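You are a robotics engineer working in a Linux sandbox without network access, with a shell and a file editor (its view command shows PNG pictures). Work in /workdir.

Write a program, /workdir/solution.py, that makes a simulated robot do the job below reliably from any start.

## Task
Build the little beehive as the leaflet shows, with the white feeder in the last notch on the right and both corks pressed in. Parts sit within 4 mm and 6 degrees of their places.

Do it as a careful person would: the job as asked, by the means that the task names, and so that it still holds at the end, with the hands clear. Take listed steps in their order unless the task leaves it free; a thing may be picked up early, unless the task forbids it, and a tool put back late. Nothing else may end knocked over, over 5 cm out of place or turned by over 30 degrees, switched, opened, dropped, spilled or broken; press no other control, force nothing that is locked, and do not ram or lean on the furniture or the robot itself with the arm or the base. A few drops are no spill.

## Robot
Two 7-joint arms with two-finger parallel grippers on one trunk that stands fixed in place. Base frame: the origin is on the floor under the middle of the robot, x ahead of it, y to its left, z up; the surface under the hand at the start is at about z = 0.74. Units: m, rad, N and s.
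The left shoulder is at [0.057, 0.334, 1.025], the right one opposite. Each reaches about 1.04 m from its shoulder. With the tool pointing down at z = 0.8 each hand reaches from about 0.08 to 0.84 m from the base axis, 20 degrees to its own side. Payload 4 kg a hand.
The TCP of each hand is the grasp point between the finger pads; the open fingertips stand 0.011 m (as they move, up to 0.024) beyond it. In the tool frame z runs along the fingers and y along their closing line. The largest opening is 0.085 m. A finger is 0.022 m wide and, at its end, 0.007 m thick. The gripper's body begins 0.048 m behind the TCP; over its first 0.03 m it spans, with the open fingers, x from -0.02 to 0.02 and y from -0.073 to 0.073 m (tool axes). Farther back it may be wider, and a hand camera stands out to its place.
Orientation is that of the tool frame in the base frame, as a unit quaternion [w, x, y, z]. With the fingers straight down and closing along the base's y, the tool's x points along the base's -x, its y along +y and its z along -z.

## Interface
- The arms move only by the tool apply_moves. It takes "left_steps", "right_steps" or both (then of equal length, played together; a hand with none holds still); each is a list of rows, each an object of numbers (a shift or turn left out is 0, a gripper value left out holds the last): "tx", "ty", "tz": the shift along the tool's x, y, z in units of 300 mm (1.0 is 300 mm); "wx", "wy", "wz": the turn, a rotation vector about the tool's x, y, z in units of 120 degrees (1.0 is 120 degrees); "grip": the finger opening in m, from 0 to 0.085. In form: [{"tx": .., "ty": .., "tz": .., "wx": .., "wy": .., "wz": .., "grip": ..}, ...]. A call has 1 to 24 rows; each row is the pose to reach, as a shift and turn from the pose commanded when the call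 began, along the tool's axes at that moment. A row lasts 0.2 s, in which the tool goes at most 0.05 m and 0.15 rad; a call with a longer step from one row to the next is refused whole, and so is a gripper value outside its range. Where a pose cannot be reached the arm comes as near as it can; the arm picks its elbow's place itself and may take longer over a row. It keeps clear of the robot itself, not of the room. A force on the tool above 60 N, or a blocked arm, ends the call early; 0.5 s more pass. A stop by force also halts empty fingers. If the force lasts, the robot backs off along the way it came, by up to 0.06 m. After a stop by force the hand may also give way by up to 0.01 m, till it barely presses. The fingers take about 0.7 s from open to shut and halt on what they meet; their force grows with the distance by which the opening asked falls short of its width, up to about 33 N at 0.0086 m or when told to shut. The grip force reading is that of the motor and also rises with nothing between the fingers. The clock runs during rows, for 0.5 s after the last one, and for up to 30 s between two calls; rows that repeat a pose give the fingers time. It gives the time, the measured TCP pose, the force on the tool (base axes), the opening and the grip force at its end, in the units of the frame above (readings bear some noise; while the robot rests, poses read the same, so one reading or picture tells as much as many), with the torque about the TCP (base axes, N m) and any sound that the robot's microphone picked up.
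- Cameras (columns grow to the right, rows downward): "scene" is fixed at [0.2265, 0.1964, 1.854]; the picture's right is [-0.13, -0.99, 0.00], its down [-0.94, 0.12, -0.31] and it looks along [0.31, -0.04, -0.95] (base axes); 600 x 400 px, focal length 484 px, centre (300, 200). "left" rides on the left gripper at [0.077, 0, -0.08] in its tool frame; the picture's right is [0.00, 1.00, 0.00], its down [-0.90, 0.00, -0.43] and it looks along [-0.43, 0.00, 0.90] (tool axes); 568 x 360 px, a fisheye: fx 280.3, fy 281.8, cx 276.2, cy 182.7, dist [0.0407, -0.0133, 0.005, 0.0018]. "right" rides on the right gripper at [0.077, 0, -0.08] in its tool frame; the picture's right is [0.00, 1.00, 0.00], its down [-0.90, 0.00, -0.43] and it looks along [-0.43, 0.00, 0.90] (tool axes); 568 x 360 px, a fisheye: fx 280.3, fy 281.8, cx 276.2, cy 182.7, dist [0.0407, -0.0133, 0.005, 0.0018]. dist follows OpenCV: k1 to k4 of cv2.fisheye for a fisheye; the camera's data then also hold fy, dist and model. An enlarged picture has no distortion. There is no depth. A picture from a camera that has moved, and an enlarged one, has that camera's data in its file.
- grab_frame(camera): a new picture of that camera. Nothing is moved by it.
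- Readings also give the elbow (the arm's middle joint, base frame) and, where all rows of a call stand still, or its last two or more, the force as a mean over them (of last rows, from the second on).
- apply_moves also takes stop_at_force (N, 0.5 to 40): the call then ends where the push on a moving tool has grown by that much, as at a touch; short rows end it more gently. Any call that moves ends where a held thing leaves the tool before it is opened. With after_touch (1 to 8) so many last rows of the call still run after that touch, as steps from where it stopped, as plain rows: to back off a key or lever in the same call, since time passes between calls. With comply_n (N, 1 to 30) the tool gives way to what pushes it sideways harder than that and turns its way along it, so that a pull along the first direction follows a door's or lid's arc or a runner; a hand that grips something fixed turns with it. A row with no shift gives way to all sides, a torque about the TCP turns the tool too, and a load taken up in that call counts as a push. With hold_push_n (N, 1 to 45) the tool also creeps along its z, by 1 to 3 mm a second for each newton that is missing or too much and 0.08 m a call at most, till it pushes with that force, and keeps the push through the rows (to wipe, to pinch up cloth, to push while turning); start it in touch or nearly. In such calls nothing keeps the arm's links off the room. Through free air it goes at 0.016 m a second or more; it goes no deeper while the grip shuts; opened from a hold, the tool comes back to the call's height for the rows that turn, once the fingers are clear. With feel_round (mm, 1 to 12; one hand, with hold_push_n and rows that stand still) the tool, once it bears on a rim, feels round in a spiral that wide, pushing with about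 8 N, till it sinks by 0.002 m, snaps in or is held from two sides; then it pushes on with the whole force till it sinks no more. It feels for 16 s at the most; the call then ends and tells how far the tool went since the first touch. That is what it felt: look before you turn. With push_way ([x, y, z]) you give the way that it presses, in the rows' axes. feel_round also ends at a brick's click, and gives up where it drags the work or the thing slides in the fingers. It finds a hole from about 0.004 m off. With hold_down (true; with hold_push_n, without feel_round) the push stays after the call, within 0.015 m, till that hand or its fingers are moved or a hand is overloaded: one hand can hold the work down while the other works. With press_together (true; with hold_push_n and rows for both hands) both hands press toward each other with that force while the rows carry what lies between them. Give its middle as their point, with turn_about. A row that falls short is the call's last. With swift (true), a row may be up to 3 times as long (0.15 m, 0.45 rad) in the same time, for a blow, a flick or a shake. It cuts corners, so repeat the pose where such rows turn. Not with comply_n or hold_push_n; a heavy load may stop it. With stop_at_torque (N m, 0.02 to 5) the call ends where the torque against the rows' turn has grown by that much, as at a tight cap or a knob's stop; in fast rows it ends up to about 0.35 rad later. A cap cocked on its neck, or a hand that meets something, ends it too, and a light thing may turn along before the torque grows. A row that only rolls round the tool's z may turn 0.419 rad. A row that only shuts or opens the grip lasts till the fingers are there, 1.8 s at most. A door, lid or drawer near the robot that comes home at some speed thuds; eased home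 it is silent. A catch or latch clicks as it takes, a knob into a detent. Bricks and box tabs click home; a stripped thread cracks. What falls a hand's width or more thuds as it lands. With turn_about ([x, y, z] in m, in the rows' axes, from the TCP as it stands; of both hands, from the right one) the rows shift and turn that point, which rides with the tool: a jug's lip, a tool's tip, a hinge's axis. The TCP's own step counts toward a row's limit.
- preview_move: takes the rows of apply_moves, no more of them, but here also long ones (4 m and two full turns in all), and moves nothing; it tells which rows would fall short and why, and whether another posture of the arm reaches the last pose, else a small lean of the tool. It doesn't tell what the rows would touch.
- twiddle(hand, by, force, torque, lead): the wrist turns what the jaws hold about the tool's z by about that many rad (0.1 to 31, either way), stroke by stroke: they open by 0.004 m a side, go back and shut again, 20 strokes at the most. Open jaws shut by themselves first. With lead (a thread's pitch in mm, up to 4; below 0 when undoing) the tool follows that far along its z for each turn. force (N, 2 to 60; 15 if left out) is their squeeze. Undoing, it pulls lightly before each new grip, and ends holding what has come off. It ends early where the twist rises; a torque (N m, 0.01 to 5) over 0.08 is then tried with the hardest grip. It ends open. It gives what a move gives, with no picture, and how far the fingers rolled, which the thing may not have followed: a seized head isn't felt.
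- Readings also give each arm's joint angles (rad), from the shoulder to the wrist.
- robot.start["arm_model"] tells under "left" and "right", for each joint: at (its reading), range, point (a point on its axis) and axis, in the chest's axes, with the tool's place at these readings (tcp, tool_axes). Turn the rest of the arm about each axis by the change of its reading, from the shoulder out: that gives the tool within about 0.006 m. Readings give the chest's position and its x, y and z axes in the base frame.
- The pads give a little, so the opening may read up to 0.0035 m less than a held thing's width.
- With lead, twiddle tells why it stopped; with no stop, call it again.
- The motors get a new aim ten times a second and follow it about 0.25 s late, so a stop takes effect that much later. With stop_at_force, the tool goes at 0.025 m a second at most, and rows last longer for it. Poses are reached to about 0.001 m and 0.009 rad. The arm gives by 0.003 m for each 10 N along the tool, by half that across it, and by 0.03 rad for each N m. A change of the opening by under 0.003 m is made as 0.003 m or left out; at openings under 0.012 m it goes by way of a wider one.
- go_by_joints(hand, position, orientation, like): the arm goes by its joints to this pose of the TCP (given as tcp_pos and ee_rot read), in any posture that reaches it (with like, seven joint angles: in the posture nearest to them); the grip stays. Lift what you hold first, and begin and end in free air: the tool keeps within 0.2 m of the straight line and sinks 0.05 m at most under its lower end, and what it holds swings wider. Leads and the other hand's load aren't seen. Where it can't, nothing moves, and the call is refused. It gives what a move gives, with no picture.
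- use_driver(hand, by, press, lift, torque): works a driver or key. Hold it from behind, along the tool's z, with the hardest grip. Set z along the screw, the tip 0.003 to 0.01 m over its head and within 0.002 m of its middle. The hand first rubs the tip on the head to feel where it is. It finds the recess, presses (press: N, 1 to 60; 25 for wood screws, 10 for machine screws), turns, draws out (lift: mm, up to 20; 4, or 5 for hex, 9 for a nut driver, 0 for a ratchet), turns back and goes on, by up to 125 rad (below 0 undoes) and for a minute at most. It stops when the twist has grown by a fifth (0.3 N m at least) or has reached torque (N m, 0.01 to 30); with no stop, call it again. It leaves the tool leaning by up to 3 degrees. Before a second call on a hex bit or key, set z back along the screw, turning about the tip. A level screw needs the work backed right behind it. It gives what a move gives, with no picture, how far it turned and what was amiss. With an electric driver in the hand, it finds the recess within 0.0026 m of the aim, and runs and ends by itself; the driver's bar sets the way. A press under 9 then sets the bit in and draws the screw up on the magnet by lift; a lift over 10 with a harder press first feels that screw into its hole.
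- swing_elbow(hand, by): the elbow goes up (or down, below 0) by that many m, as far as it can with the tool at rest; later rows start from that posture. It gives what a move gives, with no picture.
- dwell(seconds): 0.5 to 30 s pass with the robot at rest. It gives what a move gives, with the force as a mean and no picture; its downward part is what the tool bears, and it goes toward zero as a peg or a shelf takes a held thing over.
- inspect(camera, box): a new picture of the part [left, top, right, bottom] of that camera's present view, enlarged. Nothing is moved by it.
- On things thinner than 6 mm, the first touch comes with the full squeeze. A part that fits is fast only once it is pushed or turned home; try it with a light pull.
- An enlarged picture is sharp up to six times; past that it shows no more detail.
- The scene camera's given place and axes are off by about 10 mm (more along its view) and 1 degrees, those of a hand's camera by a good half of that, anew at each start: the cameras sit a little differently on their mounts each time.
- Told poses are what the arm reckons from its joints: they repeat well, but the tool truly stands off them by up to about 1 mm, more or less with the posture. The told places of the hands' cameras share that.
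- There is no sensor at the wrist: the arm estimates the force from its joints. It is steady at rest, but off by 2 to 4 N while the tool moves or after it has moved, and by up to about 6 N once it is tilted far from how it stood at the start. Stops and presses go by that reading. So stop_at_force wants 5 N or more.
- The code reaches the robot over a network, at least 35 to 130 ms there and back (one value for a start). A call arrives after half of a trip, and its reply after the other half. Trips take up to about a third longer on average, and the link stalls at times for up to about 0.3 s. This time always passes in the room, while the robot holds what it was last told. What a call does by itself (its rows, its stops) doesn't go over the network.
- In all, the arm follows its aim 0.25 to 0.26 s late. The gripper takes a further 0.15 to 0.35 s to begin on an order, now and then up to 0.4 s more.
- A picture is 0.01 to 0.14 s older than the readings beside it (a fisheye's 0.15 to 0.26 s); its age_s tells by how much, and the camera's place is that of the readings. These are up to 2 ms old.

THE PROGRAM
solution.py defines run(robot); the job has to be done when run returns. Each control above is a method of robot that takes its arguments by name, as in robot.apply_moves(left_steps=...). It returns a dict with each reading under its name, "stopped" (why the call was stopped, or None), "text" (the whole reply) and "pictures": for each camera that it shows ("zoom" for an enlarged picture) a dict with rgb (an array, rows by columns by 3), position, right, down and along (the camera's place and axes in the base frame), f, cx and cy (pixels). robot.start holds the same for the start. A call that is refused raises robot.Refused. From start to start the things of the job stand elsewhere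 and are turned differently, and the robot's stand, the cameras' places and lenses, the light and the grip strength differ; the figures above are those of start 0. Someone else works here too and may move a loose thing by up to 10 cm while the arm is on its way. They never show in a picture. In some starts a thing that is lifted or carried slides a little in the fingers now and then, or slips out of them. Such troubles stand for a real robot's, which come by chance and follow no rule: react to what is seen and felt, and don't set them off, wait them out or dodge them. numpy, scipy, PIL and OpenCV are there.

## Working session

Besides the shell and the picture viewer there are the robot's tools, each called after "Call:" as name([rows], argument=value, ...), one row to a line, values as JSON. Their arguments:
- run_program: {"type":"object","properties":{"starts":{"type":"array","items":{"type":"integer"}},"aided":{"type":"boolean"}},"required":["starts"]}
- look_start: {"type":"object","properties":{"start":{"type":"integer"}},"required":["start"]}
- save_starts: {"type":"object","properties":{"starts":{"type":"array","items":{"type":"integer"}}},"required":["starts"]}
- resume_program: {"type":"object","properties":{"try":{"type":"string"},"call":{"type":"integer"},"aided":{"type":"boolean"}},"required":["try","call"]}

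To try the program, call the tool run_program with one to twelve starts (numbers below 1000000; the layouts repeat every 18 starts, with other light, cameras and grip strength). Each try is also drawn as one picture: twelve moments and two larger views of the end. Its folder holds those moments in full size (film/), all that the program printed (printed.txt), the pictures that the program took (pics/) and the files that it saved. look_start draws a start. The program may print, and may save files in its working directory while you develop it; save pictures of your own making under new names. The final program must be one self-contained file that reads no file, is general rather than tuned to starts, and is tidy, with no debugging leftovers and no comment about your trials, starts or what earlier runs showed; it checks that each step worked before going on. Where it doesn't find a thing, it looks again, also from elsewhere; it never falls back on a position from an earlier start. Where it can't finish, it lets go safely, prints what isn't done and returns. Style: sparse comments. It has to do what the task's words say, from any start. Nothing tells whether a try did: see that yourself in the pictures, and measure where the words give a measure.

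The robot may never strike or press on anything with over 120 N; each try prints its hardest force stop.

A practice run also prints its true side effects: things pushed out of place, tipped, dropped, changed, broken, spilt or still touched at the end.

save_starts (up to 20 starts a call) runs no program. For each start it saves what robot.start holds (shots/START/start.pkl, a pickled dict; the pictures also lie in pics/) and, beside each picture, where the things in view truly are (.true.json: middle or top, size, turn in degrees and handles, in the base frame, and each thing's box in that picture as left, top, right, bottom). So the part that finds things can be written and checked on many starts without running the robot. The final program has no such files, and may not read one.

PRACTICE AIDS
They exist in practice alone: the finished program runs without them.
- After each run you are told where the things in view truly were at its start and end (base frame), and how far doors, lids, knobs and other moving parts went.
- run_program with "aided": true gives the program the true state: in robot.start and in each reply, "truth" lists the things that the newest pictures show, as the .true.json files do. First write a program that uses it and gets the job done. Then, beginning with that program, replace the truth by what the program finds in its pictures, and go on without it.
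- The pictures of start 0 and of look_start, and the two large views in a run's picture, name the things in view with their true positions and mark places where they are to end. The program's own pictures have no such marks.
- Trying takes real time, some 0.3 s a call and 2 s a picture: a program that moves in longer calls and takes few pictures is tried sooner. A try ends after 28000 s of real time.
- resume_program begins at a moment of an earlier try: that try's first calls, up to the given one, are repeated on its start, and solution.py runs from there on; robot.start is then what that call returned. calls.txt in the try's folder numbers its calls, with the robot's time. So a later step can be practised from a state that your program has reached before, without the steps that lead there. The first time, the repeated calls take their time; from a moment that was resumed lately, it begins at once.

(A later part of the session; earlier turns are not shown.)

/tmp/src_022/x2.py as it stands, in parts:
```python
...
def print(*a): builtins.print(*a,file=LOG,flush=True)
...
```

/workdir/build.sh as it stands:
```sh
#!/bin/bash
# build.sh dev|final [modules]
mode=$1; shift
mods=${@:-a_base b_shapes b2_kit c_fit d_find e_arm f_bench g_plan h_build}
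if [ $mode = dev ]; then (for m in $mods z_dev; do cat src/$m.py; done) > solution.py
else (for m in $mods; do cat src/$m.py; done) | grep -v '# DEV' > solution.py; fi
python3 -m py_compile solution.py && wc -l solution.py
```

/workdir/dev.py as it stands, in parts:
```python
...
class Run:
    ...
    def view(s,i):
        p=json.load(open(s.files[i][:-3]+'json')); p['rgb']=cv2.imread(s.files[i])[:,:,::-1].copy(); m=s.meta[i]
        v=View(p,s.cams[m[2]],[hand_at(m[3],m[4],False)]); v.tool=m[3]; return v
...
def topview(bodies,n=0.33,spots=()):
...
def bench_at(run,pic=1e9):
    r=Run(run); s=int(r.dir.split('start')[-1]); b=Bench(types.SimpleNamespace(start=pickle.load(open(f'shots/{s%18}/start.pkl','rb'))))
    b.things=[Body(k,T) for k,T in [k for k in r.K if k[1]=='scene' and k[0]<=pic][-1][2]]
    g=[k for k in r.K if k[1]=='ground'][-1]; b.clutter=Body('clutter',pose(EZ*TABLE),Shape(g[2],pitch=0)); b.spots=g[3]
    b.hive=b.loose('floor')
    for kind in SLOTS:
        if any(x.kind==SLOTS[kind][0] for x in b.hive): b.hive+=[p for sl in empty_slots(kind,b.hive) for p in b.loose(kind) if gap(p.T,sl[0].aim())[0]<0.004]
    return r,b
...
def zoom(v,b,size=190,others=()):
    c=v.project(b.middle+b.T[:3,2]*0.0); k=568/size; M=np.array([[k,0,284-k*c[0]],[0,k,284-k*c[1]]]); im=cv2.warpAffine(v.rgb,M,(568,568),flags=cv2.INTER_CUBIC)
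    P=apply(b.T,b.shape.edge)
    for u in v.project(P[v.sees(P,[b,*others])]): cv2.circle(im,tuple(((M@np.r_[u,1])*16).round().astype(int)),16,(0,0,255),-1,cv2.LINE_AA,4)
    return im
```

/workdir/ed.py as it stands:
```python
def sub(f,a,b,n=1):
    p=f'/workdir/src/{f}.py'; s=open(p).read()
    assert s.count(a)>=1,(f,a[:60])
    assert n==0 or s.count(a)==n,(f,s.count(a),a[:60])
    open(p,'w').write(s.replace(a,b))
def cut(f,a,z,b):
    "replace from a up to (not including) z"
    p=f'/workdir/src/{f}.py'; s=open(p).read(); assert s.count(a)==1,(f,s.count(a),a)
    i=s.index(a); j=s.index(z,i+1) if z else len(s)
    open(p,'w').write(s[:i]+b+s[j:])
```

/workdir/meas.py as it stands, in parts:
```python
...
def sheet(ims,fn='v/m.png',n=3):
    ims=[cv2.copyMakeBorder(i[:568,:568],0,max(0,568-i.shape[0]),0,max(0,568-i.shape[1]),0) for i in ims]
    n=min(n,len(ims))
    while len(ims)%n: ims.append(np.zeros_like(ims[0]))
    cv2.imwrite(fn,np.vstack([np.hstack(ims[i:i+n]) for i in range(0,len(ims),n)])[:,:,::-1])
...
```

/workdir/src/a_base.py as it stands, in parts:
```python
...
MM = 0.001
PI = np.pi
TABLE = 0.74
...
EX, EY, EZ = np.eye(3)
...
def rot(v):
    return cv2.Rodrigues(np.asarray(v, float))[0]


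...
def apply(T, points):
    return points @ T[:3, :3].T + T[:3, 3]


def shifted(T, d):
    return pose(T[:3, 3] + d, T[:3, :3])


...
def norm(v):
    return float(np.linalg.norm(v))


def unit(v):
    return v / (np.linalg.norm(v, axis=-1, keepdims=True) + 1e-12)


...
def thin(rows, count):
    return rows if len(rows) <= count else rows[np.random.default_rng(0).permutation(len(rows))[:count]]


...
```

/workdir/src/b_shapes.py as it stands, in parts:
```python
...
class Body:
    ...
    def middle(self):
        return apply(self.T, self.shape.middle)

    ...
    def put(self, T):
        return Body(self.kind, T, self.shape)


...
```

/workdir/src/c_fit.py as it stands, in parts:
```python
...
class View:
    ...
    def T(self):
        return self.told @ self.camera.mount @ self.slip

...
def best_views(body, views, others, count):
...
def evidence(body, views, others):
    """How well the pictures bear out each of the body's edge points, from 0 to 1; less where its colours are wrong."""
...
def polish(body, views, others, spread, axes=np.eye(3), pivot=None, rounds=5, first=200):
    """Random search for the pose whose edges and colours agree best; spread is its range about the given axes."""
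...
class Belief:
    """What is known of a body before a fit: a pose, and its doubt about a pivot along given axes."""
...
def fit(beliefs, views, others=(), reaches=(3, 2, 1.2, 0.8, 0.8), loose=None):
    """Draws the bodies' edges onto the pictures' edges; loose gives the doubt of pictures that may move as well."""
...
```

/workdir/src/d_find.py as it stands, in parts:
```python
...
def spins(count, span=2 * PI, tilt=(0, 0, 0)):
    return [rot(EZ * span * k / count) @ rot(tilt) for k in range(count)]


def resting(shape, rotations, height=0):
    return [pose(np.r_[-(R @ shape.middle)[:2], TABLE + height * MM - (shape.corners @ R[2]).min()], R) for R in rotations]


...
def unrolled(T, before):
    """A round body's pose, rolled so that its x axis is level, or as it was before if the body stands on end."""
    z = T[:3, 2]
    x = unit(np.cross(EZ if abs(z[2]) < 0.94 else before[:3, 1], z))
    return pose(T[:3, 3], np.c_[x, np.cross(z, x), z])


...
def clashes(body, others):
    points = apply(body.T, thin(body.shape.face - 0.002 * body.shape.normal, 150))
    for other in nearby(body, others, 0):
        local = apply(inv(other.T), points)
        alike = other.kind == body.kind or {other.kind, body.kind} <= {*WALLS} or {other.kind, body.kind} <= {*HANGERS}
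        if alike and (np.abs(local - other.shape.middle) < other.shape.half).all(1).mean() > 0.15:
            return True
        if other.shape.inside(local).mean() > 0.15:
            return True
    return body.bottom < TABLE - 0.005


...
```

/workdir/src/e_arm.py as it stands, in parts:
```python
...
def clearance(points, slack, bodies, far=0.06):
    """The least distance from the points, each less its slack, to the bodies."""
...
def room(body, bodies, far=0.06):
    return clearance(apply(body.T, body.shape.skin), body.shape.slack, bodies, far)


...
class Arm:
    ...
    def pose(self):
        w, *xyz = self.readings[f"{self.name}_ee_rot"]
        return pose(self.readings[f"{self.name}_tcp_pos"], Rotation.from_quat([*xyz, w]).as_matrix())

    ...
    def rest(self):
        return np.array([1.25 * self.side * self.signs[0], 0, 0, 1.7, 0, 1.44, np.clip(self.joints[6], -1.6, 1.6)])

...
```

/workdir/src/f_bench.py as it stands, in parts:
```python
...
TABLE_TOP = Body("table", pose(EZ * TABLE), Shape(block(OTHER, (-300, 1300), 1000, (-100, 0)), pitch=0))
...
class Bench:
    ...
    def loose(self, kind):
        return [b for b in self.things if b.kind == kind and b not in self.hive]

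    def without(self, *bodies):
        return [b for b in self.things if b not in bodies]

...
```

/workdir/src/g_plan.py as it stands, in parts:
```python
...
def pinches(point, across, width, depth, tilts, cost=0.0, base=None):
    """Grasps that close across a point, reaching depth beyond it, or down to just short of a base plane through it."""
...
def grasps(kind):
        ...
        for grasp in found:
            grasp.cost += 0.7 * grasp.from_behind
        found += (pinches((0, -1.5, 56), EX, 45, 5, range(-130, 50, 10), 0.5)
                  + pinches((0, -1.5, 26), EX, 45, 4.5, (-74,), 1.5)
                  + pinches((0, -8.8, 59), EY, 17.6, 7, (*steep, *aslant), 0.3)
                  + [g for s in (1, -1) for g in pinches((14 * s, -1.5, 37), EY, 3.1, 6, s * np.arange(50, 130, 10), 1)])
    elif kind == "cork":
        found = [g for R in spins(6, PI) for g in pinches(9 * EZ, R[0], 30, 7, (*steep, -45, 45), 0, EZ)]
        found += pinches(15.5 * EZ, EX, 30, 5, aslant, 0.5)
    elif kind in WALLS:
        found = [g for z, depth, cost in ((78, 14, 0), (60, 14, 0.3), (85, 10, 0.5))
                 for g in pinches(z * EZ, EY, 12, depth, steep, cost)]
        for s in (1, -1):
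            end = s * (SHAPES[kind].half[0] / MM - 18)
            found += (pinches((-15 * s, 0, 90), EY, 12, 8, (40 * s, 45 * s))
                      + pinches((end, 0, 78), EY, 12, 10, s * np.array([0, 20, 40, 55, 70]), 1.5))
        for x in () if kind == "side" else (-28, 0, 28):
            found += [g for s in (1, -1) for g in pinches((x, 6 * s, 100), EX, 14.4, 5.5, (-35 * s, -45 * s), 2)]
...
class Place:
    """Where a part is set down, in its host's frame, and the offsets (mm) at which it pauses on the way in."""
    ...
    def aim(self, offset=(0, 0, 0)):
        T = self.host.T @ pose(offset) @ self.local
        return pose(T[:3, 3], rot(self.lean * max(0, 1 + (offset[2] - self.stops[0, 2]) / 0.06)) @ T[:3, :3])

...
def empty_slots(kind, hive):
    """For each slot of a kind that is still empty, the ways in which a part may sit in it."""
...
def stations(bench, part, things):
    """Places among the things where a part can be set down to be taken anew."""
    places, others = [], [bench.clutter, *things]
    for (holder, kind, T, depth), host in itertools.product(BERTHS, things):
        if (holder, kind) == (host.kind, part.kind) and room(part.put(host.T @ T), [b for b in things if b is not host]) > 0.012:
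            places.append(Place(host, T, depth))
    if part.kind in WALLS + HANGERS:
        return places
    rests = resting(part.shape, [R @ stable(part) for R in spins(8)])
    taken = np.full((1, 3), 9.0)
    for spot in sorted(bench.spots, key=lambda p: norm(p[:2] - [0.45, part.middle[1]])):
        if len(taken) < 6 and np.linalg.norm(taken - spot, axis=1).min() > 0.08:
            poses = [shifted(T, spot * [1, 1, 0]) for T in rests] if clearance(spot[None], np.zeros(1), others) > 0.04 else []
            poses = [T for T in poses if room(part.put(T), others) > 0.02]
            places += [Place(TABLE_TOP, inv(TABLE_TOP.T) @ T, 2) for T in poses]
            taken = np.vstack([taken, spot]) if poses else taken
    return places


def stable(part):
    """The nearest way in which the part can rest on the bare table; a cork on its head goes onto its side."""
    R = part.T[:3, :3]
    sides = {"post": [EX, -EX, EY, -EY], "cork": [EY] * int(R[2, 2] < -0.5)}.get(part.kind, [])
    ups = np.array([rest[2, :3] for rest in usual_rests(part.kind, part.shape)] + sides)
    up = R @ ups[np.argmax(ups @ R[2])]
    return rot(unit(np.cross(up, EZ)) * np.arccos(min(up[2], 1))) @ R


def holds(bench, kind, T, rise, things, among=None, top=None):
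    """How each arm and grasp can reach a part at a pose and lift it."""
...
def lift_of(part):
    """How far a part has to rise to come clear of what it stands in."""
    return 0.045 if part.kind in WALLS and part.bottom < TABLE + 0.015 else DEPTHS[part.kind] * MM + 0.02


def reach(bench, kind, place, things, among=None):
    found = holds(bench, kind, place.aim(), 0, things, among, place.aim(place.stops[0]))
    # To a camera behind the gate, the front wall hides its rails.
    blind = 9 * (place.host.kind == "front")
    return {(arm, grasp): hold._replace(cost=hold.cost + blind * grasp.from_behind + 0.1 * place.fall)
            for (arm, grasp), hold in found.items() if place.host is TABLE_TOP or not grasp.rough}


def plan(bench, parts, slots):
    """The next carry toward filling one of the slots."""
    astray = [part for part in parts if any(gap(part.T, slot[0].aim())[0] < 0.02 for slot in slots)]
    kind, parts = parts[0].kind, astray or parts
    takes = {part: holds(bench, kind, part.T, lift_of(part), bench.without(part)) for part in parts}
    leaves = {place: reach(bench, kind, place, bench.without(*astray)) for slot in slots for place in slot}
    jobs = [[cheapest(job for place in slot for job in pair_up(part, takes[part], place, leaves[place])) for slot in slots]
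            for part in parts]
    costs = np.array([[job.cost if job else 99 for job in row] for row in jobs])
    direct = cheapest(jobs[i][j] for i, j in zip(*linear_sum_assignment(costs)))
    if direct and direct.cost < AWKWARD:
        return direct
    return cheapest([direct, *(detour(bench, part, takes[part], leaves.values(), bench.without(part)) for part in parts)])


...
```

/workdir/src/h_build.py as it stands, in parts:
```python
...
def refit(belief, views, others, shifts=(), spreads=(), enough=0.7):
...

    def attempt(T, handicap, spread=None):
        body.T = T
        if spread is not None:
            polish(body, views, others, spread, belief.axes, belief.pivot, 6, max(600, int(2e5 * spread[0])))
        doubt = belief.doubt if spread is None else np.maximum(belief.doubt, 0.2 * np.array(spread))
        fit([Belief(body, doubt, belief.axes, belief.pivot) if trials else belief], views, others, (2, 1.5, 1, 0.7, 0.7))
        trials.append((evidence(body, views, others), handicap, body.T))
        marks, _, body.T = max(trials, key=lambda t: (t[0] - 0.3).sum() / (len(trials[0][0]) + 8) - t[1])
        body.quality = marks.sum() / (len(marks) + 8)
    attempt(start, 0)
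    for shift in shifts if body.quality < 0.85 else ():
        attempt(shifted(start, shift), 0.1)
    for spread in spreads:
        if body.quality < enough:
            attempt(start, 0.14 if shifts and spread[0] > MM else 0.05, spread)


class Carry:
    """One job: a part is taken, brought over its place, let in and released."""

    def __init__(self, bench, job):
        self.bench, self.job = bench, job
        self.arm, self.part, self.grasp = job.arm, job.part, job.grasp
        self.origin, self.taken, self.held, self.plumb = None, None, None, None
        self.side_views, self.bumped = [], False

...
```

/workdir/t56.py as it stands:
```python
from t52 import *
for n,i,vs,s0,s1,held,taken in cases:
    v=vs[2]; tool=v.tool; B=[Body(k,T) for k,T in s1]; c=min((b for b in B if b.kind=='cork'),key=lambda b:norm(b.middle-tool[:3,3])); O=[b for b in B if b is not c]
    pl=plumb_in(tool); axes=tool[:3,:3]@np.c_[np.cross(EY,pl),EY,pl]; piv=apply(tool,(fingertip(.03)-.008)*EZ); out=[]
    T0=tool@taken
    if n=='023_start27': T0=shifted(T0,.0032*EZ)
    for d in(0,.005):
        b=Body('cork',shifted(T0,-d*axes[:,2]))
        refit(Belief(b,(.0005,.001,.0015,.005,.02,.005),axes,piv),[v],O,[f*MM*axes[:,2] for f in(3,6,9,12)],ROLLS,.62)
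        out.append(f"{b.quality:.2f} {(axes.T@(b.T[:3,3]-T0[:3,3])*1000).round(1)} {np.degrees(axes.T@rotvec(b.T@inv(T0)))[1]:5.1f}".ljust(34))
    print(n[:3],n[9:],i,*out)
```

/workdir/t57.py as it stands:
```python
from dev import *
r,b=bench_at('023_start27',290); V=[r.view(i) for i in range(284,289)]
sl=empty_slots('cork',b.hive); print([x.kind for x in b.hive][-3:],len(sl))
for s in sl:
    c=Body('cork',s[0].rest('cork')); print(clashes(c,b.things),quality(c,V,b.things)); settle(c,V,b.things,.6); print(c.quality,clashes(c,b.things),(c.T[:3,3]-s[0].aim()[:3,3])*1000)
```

```bash
cd /workdir && python3 - <<'E'
from ed import *
cut('h_build','    def attempt(T, handicap, spread=None):','class Carry:','''    def attempt(T, handicap, spread=None):
        body.T = T
        if spread is not None:
            polish(body, views, others, spread, belief.axes, belief.pivot, 6, max(600, int(2e5 * spread[0])))
        doubt = belief.doubt if spread is None else np.maximum(belief.doubt, 0.2 * np.array(spread))
        fit([Belief(body, doubt, belief.axes, belief.pivot) if handicap else belief], views, others, (2, 1.5, 1, 0.7, 0.7))
        trials.append((evidence(body, views, others), handicap, body.T))
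        marks, _, body.T = max(trials, key=lambda t: (t[0] - 0.3).sum() / (len(trials[0][0]) + 8) - t[1])
        body.quality = marks.sum() / (len(marks) + 8)
    attempt(start, 0)
    for shift in shifts if body.quality < 0.85 else ():
        attempt(shifted(start, shift), 0.1)
    for spread in spreads:
        if body.quality < enough:
            attempt(start, 0 if spread[0] < MM else 0.14 if shifts else 0.05, spread)


''')
sub('d_find','''    points = apply(body.T, thin(body.shape.face - 0.002 * body.shape.normal, 150))
''','''    points = thin(body.shape.face - 0.002 * body.shape.normal, 150)
    points = apply(body.T, points[points[:, 2] > 0.01] if body.kind == "cork" else points)
''')
E
timeout 500 python3 t56.py | grep -E "298|023|294|231"; timeout 200 python3 t57.py
```

```text
022 8 298 0.72 [ 2.2  0.7 -0.3]   7.7        0.70 [ 2.6  0.8 -1.3]   8.0       
023 21 250 0.68 [ 0.1  0.1 -0.7]   0.3        0.68 [ 0.3  0.1 -0.9]   0.4       
023 27 315 0.58 [ 0.4 -0.8  0.8]   0.0        0.60 [ 0.3 -0.8  1.1]  -0.0       
023 30 331 0.73 [ 3.2  0.2 -3.2]   9.4        0.74 [ 3.8  0.3 -3.9]  10.1       
023 30 340 0.38 [-0.1  0.   0. ]  -0.1        0.26 [ 0.5 -0.1 -3.6]  -0.1       
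023 31 227 0.62 [ 0.1  0.4 -1.9]   0.2        0.64 [ 0.2  0.4 -2.2]   0.2       
018 12 231 0.60 [ 0.1 -0.8 -1. ]   0.2        0.62 [ 0.3 -0.8 -1.2]   0.2       
018 6 294 0.74 [0.1 1.5 0.8]   0.4           0.64 [ 0.7  1.4 -2.7]   0.1       
['frame', 'feeder', 'roof'] 2
False 0.5162693745285297
0.7567052029887601 False [0.8  0.77 1.05]
False 0.00395788969545859
0.0 False [0. 0. 0.]
```

```bash
cd /workdir && cat > t58.py <<'E'
from dev import *
ims=[]
for n,pic in(('023_start24',1e9),('023_start30',367),('023_start31',1e9),('023_start31',237),('023_start31',244)):
    r,b=bench_at(n,pic); N=min(len(r.meta),int(pic)+1)
    for c in b.loose('cork')[-1:]:
        V=[r.view(i) for i in range(N-6,N)]; v=best_views(c,V,b.without(c),1)
        print(n,c.middle,np.degrees(np.arccos(c.T[2,2])),len(holds(b,'cork',c.T,.03,b.without(c))), sorted((round(room(c,[x])*1000),x.kind) for x in b.without(c)+[b.clutter])[:2])
        if v: ims.append(zoom(v[0],c,260))
for n in('24','30'): ims.append(cv2.resize(cv2.imread(sorted(glob.glob(f'runs/023_start{n}/film/*'))[-1])[:,:,::-1],(568,400)))
sheet(ims[:6]); im=cv2.imread('v/m.png'); cv2.imwrite('v/m.png',cv2.resize(im,None,fx=.75,fy=.75,interpolation=cv2.INTER_AREA))
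E
timeout 300 python3 t58.py
```

```text
023_start24 [ 0.71 -0.15  0.77] 94.60806059170561 0 [(-16, 'clutter'), (60, 'back')]
023_start30 [0.43 0.01 0.75] 179.18458268823127 0 [(4, 'floor'), (16, 'post')]
023_start31 [ 0.37 -0.12  0.75] 22.924034733801246 0 [(4, 'floor'), (16, 'post')]
023_start31 [ 0.25 -0.09  0.75] 0.0016920029600034012 76 [(60, 'back'), (60, 'clutter')]
023_start31 [ 0.28 -0.08  0.75] 0.0010444541418952907 75 [(60, 'back'), (60, 'clutter')]
```

View /workdir/v/m.png

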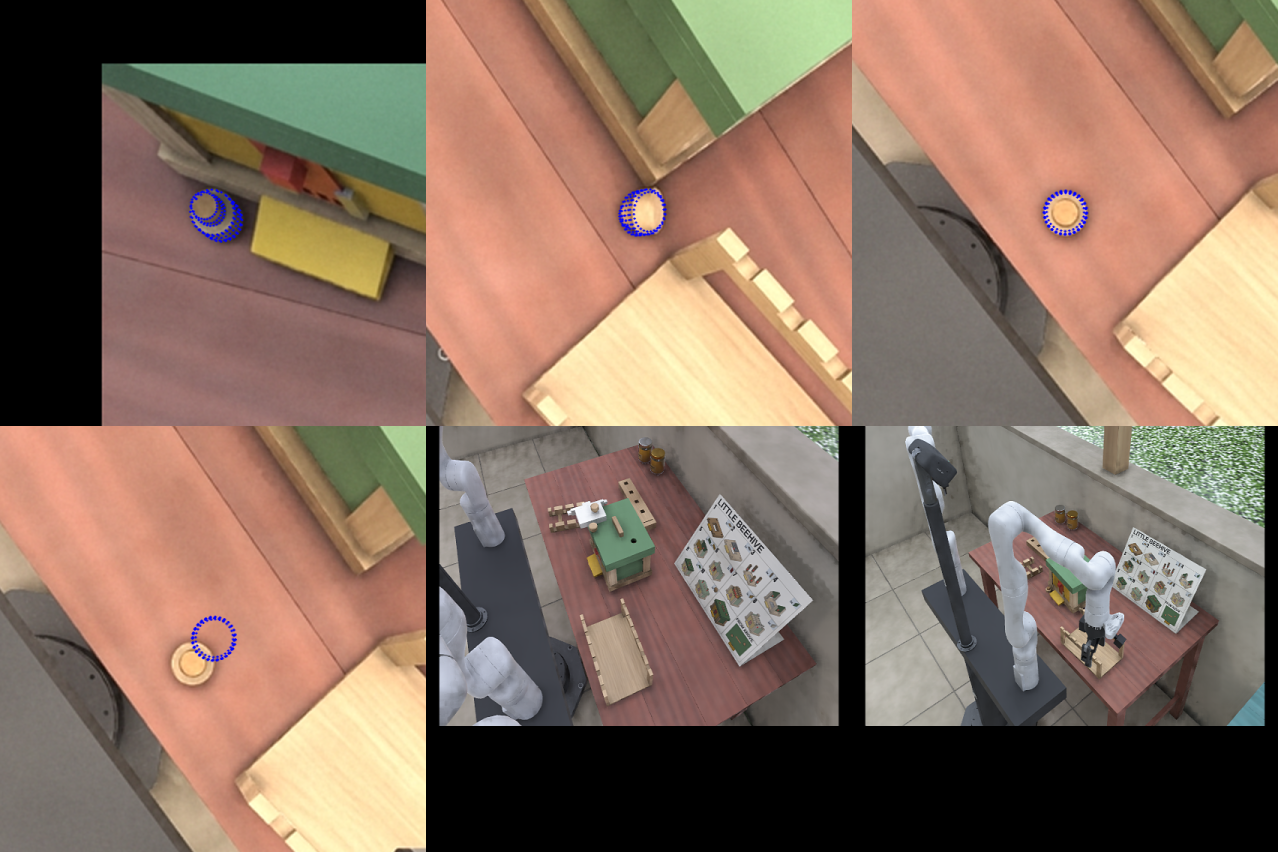

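```bash
cd /workdir && cat > t59.py <<'E'
from dev import *
r,b=bench_at('023_start31',237); c=b.loose('cork')[-1]; sl=empty_slots('cork',b.hive); print(len(sl))
for p in((0.254,-.087),(.28,-.08),(.35,.2),(.5,.25)):
  for yaw in (0,.8,1.6):
    c.T=pose((*p,TABLE+.0218),rot(EZ*yaw)@rot(EX*PI)); t=time.time()
    tk=holds(b,'cork',c.T,.03,b.without(c)); j=plan(b,[c],sl)
    print(p,yaw,round(room(c,b.without(c)),3),len(tk),sorted({round(np.degrees(np.arccos(-(c.T@g.T)[2,2]))) for a,g in tk}), j and (round(j.cost,1),j.place.aim()[:3,3]),round(time.time()-t))
E
timeout 500 python3 t59.py
```

```text
1
(0.254, -0.087) 0 0.06 0 [] None 6
(0.254, -0.087) 0.8 0.06 0 [] None 5
(0.254, -0.087) 1.6 0.06 0 [] None 5
(0.28, -0.08) 0 0.06 0 [] None 5
(0.28, -0.08) 0.8 0.06 0 [] None 5
(0.28, -0.08) 1.6 0.06 0 [] None 5
(0.35, 0.2) 0 0.042 0 [] None 5
(0.35, 0.2) 0.8 0.042 0 [] None 5
(0.35, 0.2) 1.6 0.042 0 [] None 5
(0.5, 0.25) 0 -0.003 0 [] None 5
(0.5, 0.25) 0.8 -0.003 0 [] None 5
(0.5, 0.25) 1.6 -0.003 0 [] None 5
```

```bash
cd /workdir && python3 - <<'E'
from ed import *
sub('g_plan','''        found += pinches(15.5 * EZ, EX, 30, 5, aslant, 0.5)
''','''        found += [g for R in spins(6) for g in pinches(21.8 * EZ, R[0], 30, 7, (125, 135, 150), 0.5, -EZ)]
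        found += pinches(15.5 * EZ, EX, 30, 5, aslant, 0.5)
''')
E
sed -i 's/for yaw in (0,.8,1.6)/for yaw in (0,)/; s/,(.5,.25))/,(.3,.3))/' t59.py; cat >> t59.py <<'E'
    for k in range(3):
        if j and j.place.host.kind!='roof':
            c.T=unrolled(j.place.rest('cork'),c.T); j=plan(b,[c],sl); print('    ->',round(np.degrees(np.arccos(c.T[2,2]))),j and (round(j.cost,1),j.place.host.kind))
E
timeout 500 python3 t59.py
```

```text
1
(0.254, -0.087) 0 0.06 12 [30, 45, 55] None 34
(0.28, -0.08) 0 0.06 13 [30, 45, 55] None 32
(0.35, 0.2) 0 0.042 9 [30, 45, 55] None 46
(0.3, 0.3) 0 0.008 2 [30, 45] None 43
```

```bash
cd /workdir && cat > t60.py <<'E'
from dev import *
r,b=bench_at('023_start31',237); c=b.loose('cork')[-1]; sl=empty_slots('cork',b.hive)
c.T=pose((.28,-.08,TABLE+.0218),rot(EX*PI)); now=b.without(c)
tk=holds(b,'cork',c.T,.03,now); st=stations(b,c,now); print(len(st),[p.aim()[:3,3] for p in st[::8]],stable(c))
ang=lambda g:round(np.degrees(np.arccos(-g.T[2,2])))
lv=[reach(b,'cork',p,b.things) for p in sl[0]]; print(sorted({ang(g) for l in lv for a,g in l}))
for p in st[:16:3]:
    print(p.aim()[2,:3],sorted(ang(g) for a,g in reach(b,'cork',p,now,tk)),sorted(ang(g) for a,g in holds(b,'cork',p.aim(),.03,now)))
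E
timeout 500 python3 t60.py
```

```text
40 [array([ 0.45, -0.16,  0.75]), array([ 0.32, -0.07,  0.75]), array([ 0.55, -0.16,  0.75]), array([0.32, 0.03, 0.75]), array([ 0.61, -0.07,  0.75])] [[ 1.  0.  0.]
 [ 0. -0. -1.]
 [ 0.  1. -0.]]
[0, 15, 30, 45]
[ 0.  1. -0.] [] []
[ 0.  1. -0.] [] []
[ 0.  1. -0.] [] []
[ 0.  1. -0.] [] [105, 120, 120, 125, 125, 125, 135, 135, 135, 135]
[ 0.  1. -0.] [] []
[ 0.  1. -0.] [] [75]
```

```bash
cd /workdir && sed -i 's/st\[:16:3\]/st/; s/print(p.aim()\[2,:3\]/print(p.aim()[:2,3],p.aim()[:2,2]/' t60.py; timeout 500 python3 t60.py | grep -v "\[\] \[\]"
```

```text
40 [array([ 0.45, -0.16,  0.75]), array([ 0.32, -0.07,  0.75]), array([ 0.55, -0.16,  0.75]), array([0.32, 0.03, 0.75]), array([ 0.61, -0.07,  0.75])] [[ 1.  0.  0.]
 [ 0. -0. -1.]
 [ 0.  1. -0.]]
[0, 15, 30, 45]
[ 0.44 -0.17] [ 0.71 -0.71] [] [40, 40, 45, 45, 50, 50, 60, 60, 75, 75]
[ 0.46 -0.18] [-0.71  0.71] [] [105, 120, 120, 125, 125, 135, 135, 135, 135]
[ 0.32 -0.07] [ 0. -1.] [] [60, 60, 60]
[ 0.32 -0.07] [ 0.71 -0.71] [] [105, 120, 120, 125, 125, 125, 135, 135, 135, 135]
[ 0.31 -0.08] [ 1. -0.] [] [105, 120, 120, 120, 125, 125, 125, 135, 135, 135, 135, 150, 150]
[ 0.32 -0.09] [0.71 0.71] [] [105]
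[ 0.33 -0.09] [-0.71  0.71] [] [40, 40, 45, 45, 50, 50, 60, 60, 75]
[ 0.33 -0.08] [-1.  0.] [] [30, 30, 40, 40, 45, 45, 50, 50, 60, 60, 60, 75]
[ 0.33 -0.07] [-0.71 -0.71] [] [75]
[ 0.55 -0.16] [ 0. -1.] [] [30, 40, 40, 45, 45, 50, 50, 60, 60, 75, 75, 90, 90]
[ 0.54 -0.17] [ 0.71 -0.71] [] [60, 60, 75, 75, 90, 90]
[ 0.54 -0.18] [0.71 0.71] [] [105, 105, 105, 105, 120, 120, 125, 125]
[ 0.55 -0.18] [0. 1.] [] [105, 120, 120, 125, 125, 135, 135, 135, 135, 150]
[ 0.56 -0.18] [-0.71  0.71] [] [105, 120, 120, 125]
[ 0.56 -0.17] [-1.  0.] [] [120]
[ 0.56 -0.17] [-0.71 -0.71] [] [60, 60, 75, 75, 75, 75]
[0.32 0.03] [ 0.71 -0.71] [] [105, 120, 120]
[0.31 0.02] [ 1. -0.] [] [105, 105, 120, 120, 120, 120, 125, 125, 125, 125, 135, 135, 135, 135]
[0.32 0.01] [0.71 0.71] [] [105, 120, 120, 125, 125]
[0.33 0.01] [-0.71  0.71] [] [60, 60, 75]
[0.33 0.02] [-1.  0.] [] [40, 40, 45, 45, 50, 50, 50, 60, 60, 60, 60, 75, 75]
[0.33 0.03] [-0.71 -0.71] [] [60, 60, 75]
```

```bash
cd /workdir && python3 - <<'E'
from ed import *
sub('g_plan','''        found += [g for R in spins(6) for g in pinches(21.8 * EZ, R[0], 30, 7, (125, 135, 150), 0.5, -EZ)]
''','''        found += pinches(21.8 * EZ, EX, 30, 7, np.outer((1, -1), range(120, 160, 5)).flat, 0.5, -EZ)
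''')
sub('d_find','''    """A round body's pose, rolled so that its x axis is level, or as it was before if the body stands on end."""
    z = T[:3, 2]
    x = unit(np.cross(EZ if abs(z[2]) < 0.94 else before[:3, 1], z))
''','''    """A round body's pose, rolled so that its x axis is level, or as it was before if the body stands upright."""
    z = T[:3, 2]
    x = unit(np.cross(EZ if abs(z[2]) < 0.94 else before[:3, 1] if z[2] > 0 else EX, z))
''')
E
sed -i 's/for yaw in (0,)/for yaw in (PI\/2,)/' t59.py; timeout 500 python3 t59.py
```

```text
1
(0.254, -0.087) 1.5707963267948966 0.06 14 [25, 30, 35, 40, 45, 50, 55, 60] None 35
(0.28, -0.08) 1.5707963267948966 0.06 16 [25, 30, 35, 40, 45, 50, 55, 60] None 37
(0.35, 0.2) 1.5707963267948966 0.042 0 [] None 6
(0.3, 0.3) 1.5707963267948966 0.008 0 [] None 6
```

```bash
cd /workdir && cat > t60.py <<'E'
from dev import *
r,b=bench_at('023_start31',237); c=b.loose('cork')[-1]; sl=empty_slots('cork',b.hive)
def desc(T,f): return sorted({f"{a.name[0]}{round(np.degrees(np.arccos(-g.T[2,2])))}{'u' if (T@g.T)[2,0]>0 else 'd'}" for a,g in f})
for things in([],b.without(c)):
 for yaw in(0,.8,PI/2,2.4):
  c.T=pose((.28,-.08,TABLE+.0218),rot(EZ*yaw)@rot(EX*PI))
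  print(yaw,desc(c.T,holds(b,'cork',c.T,.03,things)))
for T in resting(c.shape,spins(8,tilt=EX*PI/2)):
  T=shifted(T,(.35,.0,0)); print(T[:2,2],desc(T,holds(b,'cork',T,.03,[])))
cv2.imwrite('v/m.png',topview([b.clutter,*b.things],.5,b.spots)[:,:,::-1])
E
timeout 500 python3 t60.py | sed "s/'//g; s/,//g"
```

```text
0 [l145d l145u l150d l150u l155d l155u r120u r125u r130d r130u r135d r135u r140d r140u r145d r145u r150d r150u r155d r155u]
0.8 [l145d l145u l150d l150u l155d l155u r120u r125u r130d r130u r135d r135u r140d r140u r145d r145u r150d r150u r155d r155u]
1.5707963267948966 [l120u l125u l130d l130u l135d l135u l140d l140u l145d l145u l150d l150u l155d l155u r120u r125u r130d r130u r135d r135u r140d r140u r145d r145u r150d r150u r155d r155u]
2.4 [l120u l125u l130d l130u l135d l135u l140d l140u l145d l145u l150d l150u l155d l155u r130d r135d r140d r145d r150d r155d]
0 [l150d l150u l155d l155u r120u r125u r130d r130u r135d r135u r140d r140u r145d r145u r150d r150u r155d r155u]
0.8 [r125u r130d r130u r135d r135u r140d r140u r145d r145u r150d r150u r155d r155u]
1.5707963267948966 [l120u l125u l130d l130u l135d l135u l140d l140u l145d l145u l150d l150u l155d l155u r120u r155d]
2.4 []
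[ 0. -1.] [l105d l105u l120d l120u l125d l125u l130d l135d l140d l150u l155u l45d l45u l50d l50u l60d l60u l75d l75u l90d r105d r105u r120d r120u r125d r125u r130d r130u r135d r135u r30u r40d r45d r50d r60d r60u r75d r75u r90d]
[ 0.71 -0.71] [l60d l75d l90d r105d r105u r120d r120u r125d r125u r30u r40d r40u r45d r45u r50d r50u r60d r60u r75d r75u r90d]
[ 1. -0.] [l105d l105u l120d l120u l125d l125u l130d l130u l135d l140d l40d l40u l45d l45u l50d l50u l60d l60u l75d l75u l90d r105d r105u r120d r120u r125d r125u r130d r130u r135d r140d r40d r40u r45d r45u r50d r50u r60d r60u r75d r75u r90d]
[0.71 0.71] [l105d l105u l120d l120u l125d l125u l30u l40d l40u l45d l45u l50d l50u l60d l60u l75d l75u l90d r60d r75d r90d]
[0. 1.] [l105d l105u l120d l120u l125d l125u l130d l130u l135d l135u l30u l40d l45d l50d l60d l60u l75d l75u l90d r105d r105u r120d r120u r125d r125u r130d r135d r140d r150u r155u r45d r45u r50d r50u r60d r60u r75d r75u r90d]
[-0.71  0.71] [l105d l120d l125d l90d r105d r105u r120d r120u r125d r125u r130d r130u r135d r135u r140d r140u r145u r150u r155u r60d r60u r75d r75u r90d]
[-1.  0.] [l105d l105u l120d l120u l125d l125u l130d l130u l135d l135u l140d l140u l40d l45d l50d l50u l60d l60u l75d l75u l90d r105d r105u r120d r120u r125d r125u r130d r130u r135d r135u r140d r140u r40d r45d r50d r50u r60d r60u r75d r75u r90d]
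[-0.71 -0.71] [l105d l105u l120d l120u l125d l125u l130d l130u l135d l135u l140d l140u l145u l150u l155u l60d l60u l75d l75u l90d r105d r120d r125d r90d]
```

```bash
cd /workdir && python3 - <<'E'
from ed import *
cut('g_plan','''    taken = np.full((1, 3), 9.0)''','''def stable''','''    taken = np.full((1, 3), 9.0)
    spots = [(spot, clearance(spot[None], np.zeros(1), others, 0.15)) for spot in bench.spots]
    for count, liking in ((5, 0), (7, 6)):
        for spot, free in sorted(spots, key=lambda s: norm(s[0][:2] - [0.45, part.middle[1]]) - liking * s[1]):
            if len(taken) <= count and free > 0.04 and np.linalg.norm(taken - spot, axis=1).min() > 0.08:
                poses = [T for T in (shifted(T, spot * [1, 1, 0]) for T in rests) if room(part.put(T), others) > 0.02]
                places += [Place(TABLE_TOP, inv(TABLE_TOP.T) @ T, 2) for T in poses]
                taken = np.vstack([taken, spot]) if poses else taken
    return places


''')
sub('d_find','before[:3, 1] if z[2] > 0 else EX, z))','before[:3, 1], z))')
sub('d_find','if the body stands upright."""','if the body stands on end."""')
sub('g_plan','''        found += pinches(21.8 * EZ, EX, 30, 7, np.outer((1, -1), range(120, 160, 5)).flat, 0.5, -EZ)
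''','''        found += pinches(21.8 * EZ, EX, 30, 7, np.outer((1, -1), (125, 135, 145)).flat, 0.5, -EZ)
''')
sub('g_plan','''    takes = {part: holds(bench, kind, part.T, lift_of(part), bench.without(part)) for part in parts}
''','''    for part in parts:
        if kind == "cork" and part.T[2, 2] < -0.9:
            part.T = max((part.T @ pose(R=R) for R in spins(8, PI)), key=lambda T: len(holds(bench, kind, T, 0, bench.without(part))))
    takes = {part: holds(bench, kind, part.T, lift_of(part), bench.without(part)) for part in parts}
''')
E
timeout 550 python3 t59.py
```

```text
(no output)
```

```bash
cd /workdir && uptime; timeout 120 python3 -u -c "
import faulthandler; faulthandler.dump_traceback_later(100)
exec(open('t59.py').read())" 2>&1 | cut -c1-150 | head -20
```

```text
 13:24:25 up  9:29,  0 users,  load average: 0.92, 0.97, 0.84
1
(0.254, -0.087) 1.5707963267948966 0.06 5 [35, 45, 55] None 64
Timeout (0:01:40)!
Thread 0x00007fb156aa5780 (most recent call first):
  File "src/e_arm.py", line 32 in clearance
  File "src/e_arm.py", line 39 in room
  File "src/g_plan.py", line 185 in <genexpr>
  File "src/g_plan.py", line 185 in finger_room
  File "src/g_plan.py", line 173 in holds
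  File "src/g_plan.py", line 242 in remaining
  File "src/g_plan.py", line 257 in detour
  File "src/g_plan.py", line 236 in <genexpr>
  File "src/g_plan.py", line 236 in plan
  File "<string>", line 6 in <module>
  File "<string>", line 3 in <module>
```

```bash
cd /workdir; cat > t60.py <<'E'
from dev import *
r,b=bench_at('023_start31',237); c=b.loose('cork')[-1]; sl=empty_slots('cork',b.hive)
def desc(T,f): return sorted({f"{a.name[0]}{round(np.degrees(np.arccos(-g.T[2,2])))}{'u' if (T@g.T)[2,0]>0 else 'd'}" for a,g in f})
c.T=pose((.28,-.08,TABLE+.0218),rot(EX*PI)); now=b.without(c)
st=stations(b,c,now); print(len(st),[p.aim()[:2,3] for p in st[::8]])
tk=holds(b,'cork',c.T,.03,now); print(desc(c.T,tk))
for p in st[-16:]:
    print(p.aim()[:2,3],p.aim()[:2,2],desc(p.aim(),reach(b,'cork',p,now,tk)),desc(p.aim(),holds(b,'cork',p.aim(),.03,now)))
print([desc(p.aim(),reach(b,'cork',p,b.things)) for p in sl[0]])
cv2.imwrite('v/m.png',topview([b.clutter,*b.things],.5,b.spots)[:,:,::-1])
E
timeout 200 python3 t60.py | sed "s/'//g; s/,//g"
```

```text
56 [array([ 0.45 -0.16]) array([ 0.32 -0.07]) array([ 0.55 -0.16]) array([0.32 0.03]) array([ 0.61 -0.07]) array([ 0.55 -0.26]) array([0.74 0.12])]
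[r125u r135d r135u r145d r145u]
[ 0.55 -0.26] [ 0. -1.] [] [l105d l105u l120u r105d r105u r120u r30u r40d r40u r45d r45u r50d r50u r60d r60u r75d r75u r90d r90u]
[ 0.54 -0.26] [ 0.71 -0.71] [] [l105u l120u r105d r105u r120u r125u r60d r60u r75d r75u r90d r90u]
[ 0.54 -0.27] [ 1. -0.] [] [l120u l125u r125u r75d r90d]
[ 0.54 -0.28] [0.71 0.71] [] [r105d r105u r120d r120u r125u r60d r60u r75d r75u r90d r90u]
[ 0.55 -0.28] [0. 1.] [] [l75d l75u r105d r105u r120d r120u r125d r125u r135d r135u r145u r75d r75u r90d r90u]
[ 0.56 -0.28] [-0.71  0.71] [] [l60u l75u r105d r105u r120d r120u r125u r60u r75d r75u r90d r90u]
[ 0.56 -0.27] [-1.  0.] [] [l50u l60u l75d l75u r105d r90u]
[ 0.56 -0.26] [-0.71 -0.71] [] [r105d r105u r120d r120u r125u r50u r60d r60u r75d r75u r90d r90u]
[0.74 0.12] [ 0. -1.] [] [l105d l105u l120d l120u l125d l125u l135d l135u l145u]
[0.73 0.12] [ 0.71 -0.71] [] [l105d l105u l120d l120u l125d l125u l135d l135u l145u]
[0.73 0.11] [ 1. -0.] [] [l105d l105u l120u r120u]
[0.73 0.11] [0.71 0.71] [] [l105d l105u l120d l120u l125u r120d r120u r125u]
[0.74 0.1 ] [0. 1.] [] [l40d l40u l45d l45u l50d l50u l60d l60u l75d l75u]
[0.75 0.11] [-0.71  0.71] [] [l40d l40u l45d l45u l50d l50u l60d l60u l75d l75u l90d l90u]
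[0.75 0.11] [-1.  0.] [] [l60u l75d l75u l90d l90u r60u]
[0.75 0.12] [-0.71 -0.71] [] [l50u l60d l60u l75d l75u l90d l90u r60d r60u]
[[l0d l0u l15d l15u l30d l30u l45d l45u r0d r0u r15d r15u r30d r30u r45d r45u] [l0d l0u l15d l15u l30d l30u l45d l45u r0d r0u r15d r15u r30d r30u r45d r45u] [l0d l0u l15d l15u l30d l30u l45d l45u r0d r0u r15d r15u r30d r30u r45d r45u] [l0d l0u l15d l15u l30d l30u l45d l45u r0d r0u r15d r15u r30d r30u r45d r45u]]
```

```bash
cd /workdir && python3 - <<'E'
from ed import *
sub('g_plan','np.outer((1, -1), (125, 135, 145)).flat','(-125, -135, -145)')
sub('g_plan','found += pinches(15.5 * EZ, EX, 30, 5, aslant, 0.5)','found += pinches(15.5 * EZ, EX, 30, 5, aslant[1::2], 0.5)')
sub('g_plan','''            part.T = max((part.T @ pose(R=R) for R in spins(8, PI)), key=lambda T: len(holds(bench, kind, T, 0, bench.without(part))))
''','''            alike = [part.T @ pose(R=R) for R in spins(12)]
            part.T = max(alike, key=lambda T: len(holds(bench, kind, T, 0, bench.without(part))))
''')
E
timeout 400 python3 -u t59.py
```

```text
1
(0.254, -0.087) 1.5707963267948966 0.06 0 [] (12.1, array([ 0.55, -0.28,  0.75])) 32
    -> 90 None
(0.28, -0.08) 1.5707963267948966 0.06 0 [] (12.1, array([ 0.55, -0.28,  0.75])) 32
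```

```bash
cd /workdir && python3 - <<'E'
from ed import *
sub('g_plan','[EY] * int(R[2, 2] < -0.5)','[EY] * int(R[2, 2] < 0.3)')
E
timeout 400 python3 -u t59.py
```

```text
1
(0.254, -0.087) 1.5707963267948966 0.06 0 [] (12.1, array([ 0.55, -0.28,  0.75])) 29
    -> 90 (6.5, 'table')
    -> 90 (4.2, 'roof')
(0.28, -0.08) 1.5707963267948966 0.06 0 [] (12.1, array([ 0.55, -0.28,  0.75])) 28
    -> 90 (6.5, 'table')
    -> 90 (4.2, 'roof')
(0.35, 0.2) 1.5707963267948966 0.042 0 [] (12.0, array([0.6 , 0.21, 0.75])) 40
    -> 90 (6.9, 'table')
    -> 90 (4.5, 'roof')
(0.3, 0.3) 1.5707963267948966 0.008 0 [] (10.0, array([0.36, 0.54, 0.75])) 10
    -> 90 (4.3, 'roof')
```

```bash
cd /workdir && ./build.sh dev && grep -c DROP solution.py; (timeout 400 python3 t15.py 0 > /tmp/a0 2>&1 & timeout 400 python3 t15.py 6 > /tmp/a1 2>&1; wait; tail -n 3 /tmp/a0 /tmp/a1 | cut -c1-200)
```

```text
2295 solution.py
0
==> /tmp/a0 <==
Stopped: a cork is not pressed home. Not done: pressing the corks.
0 841 82 {}

==> /tmp/a1 <==
Stopped: a cork is not pressed home. Not done: pressing the corks.
6 944 145 {}
```

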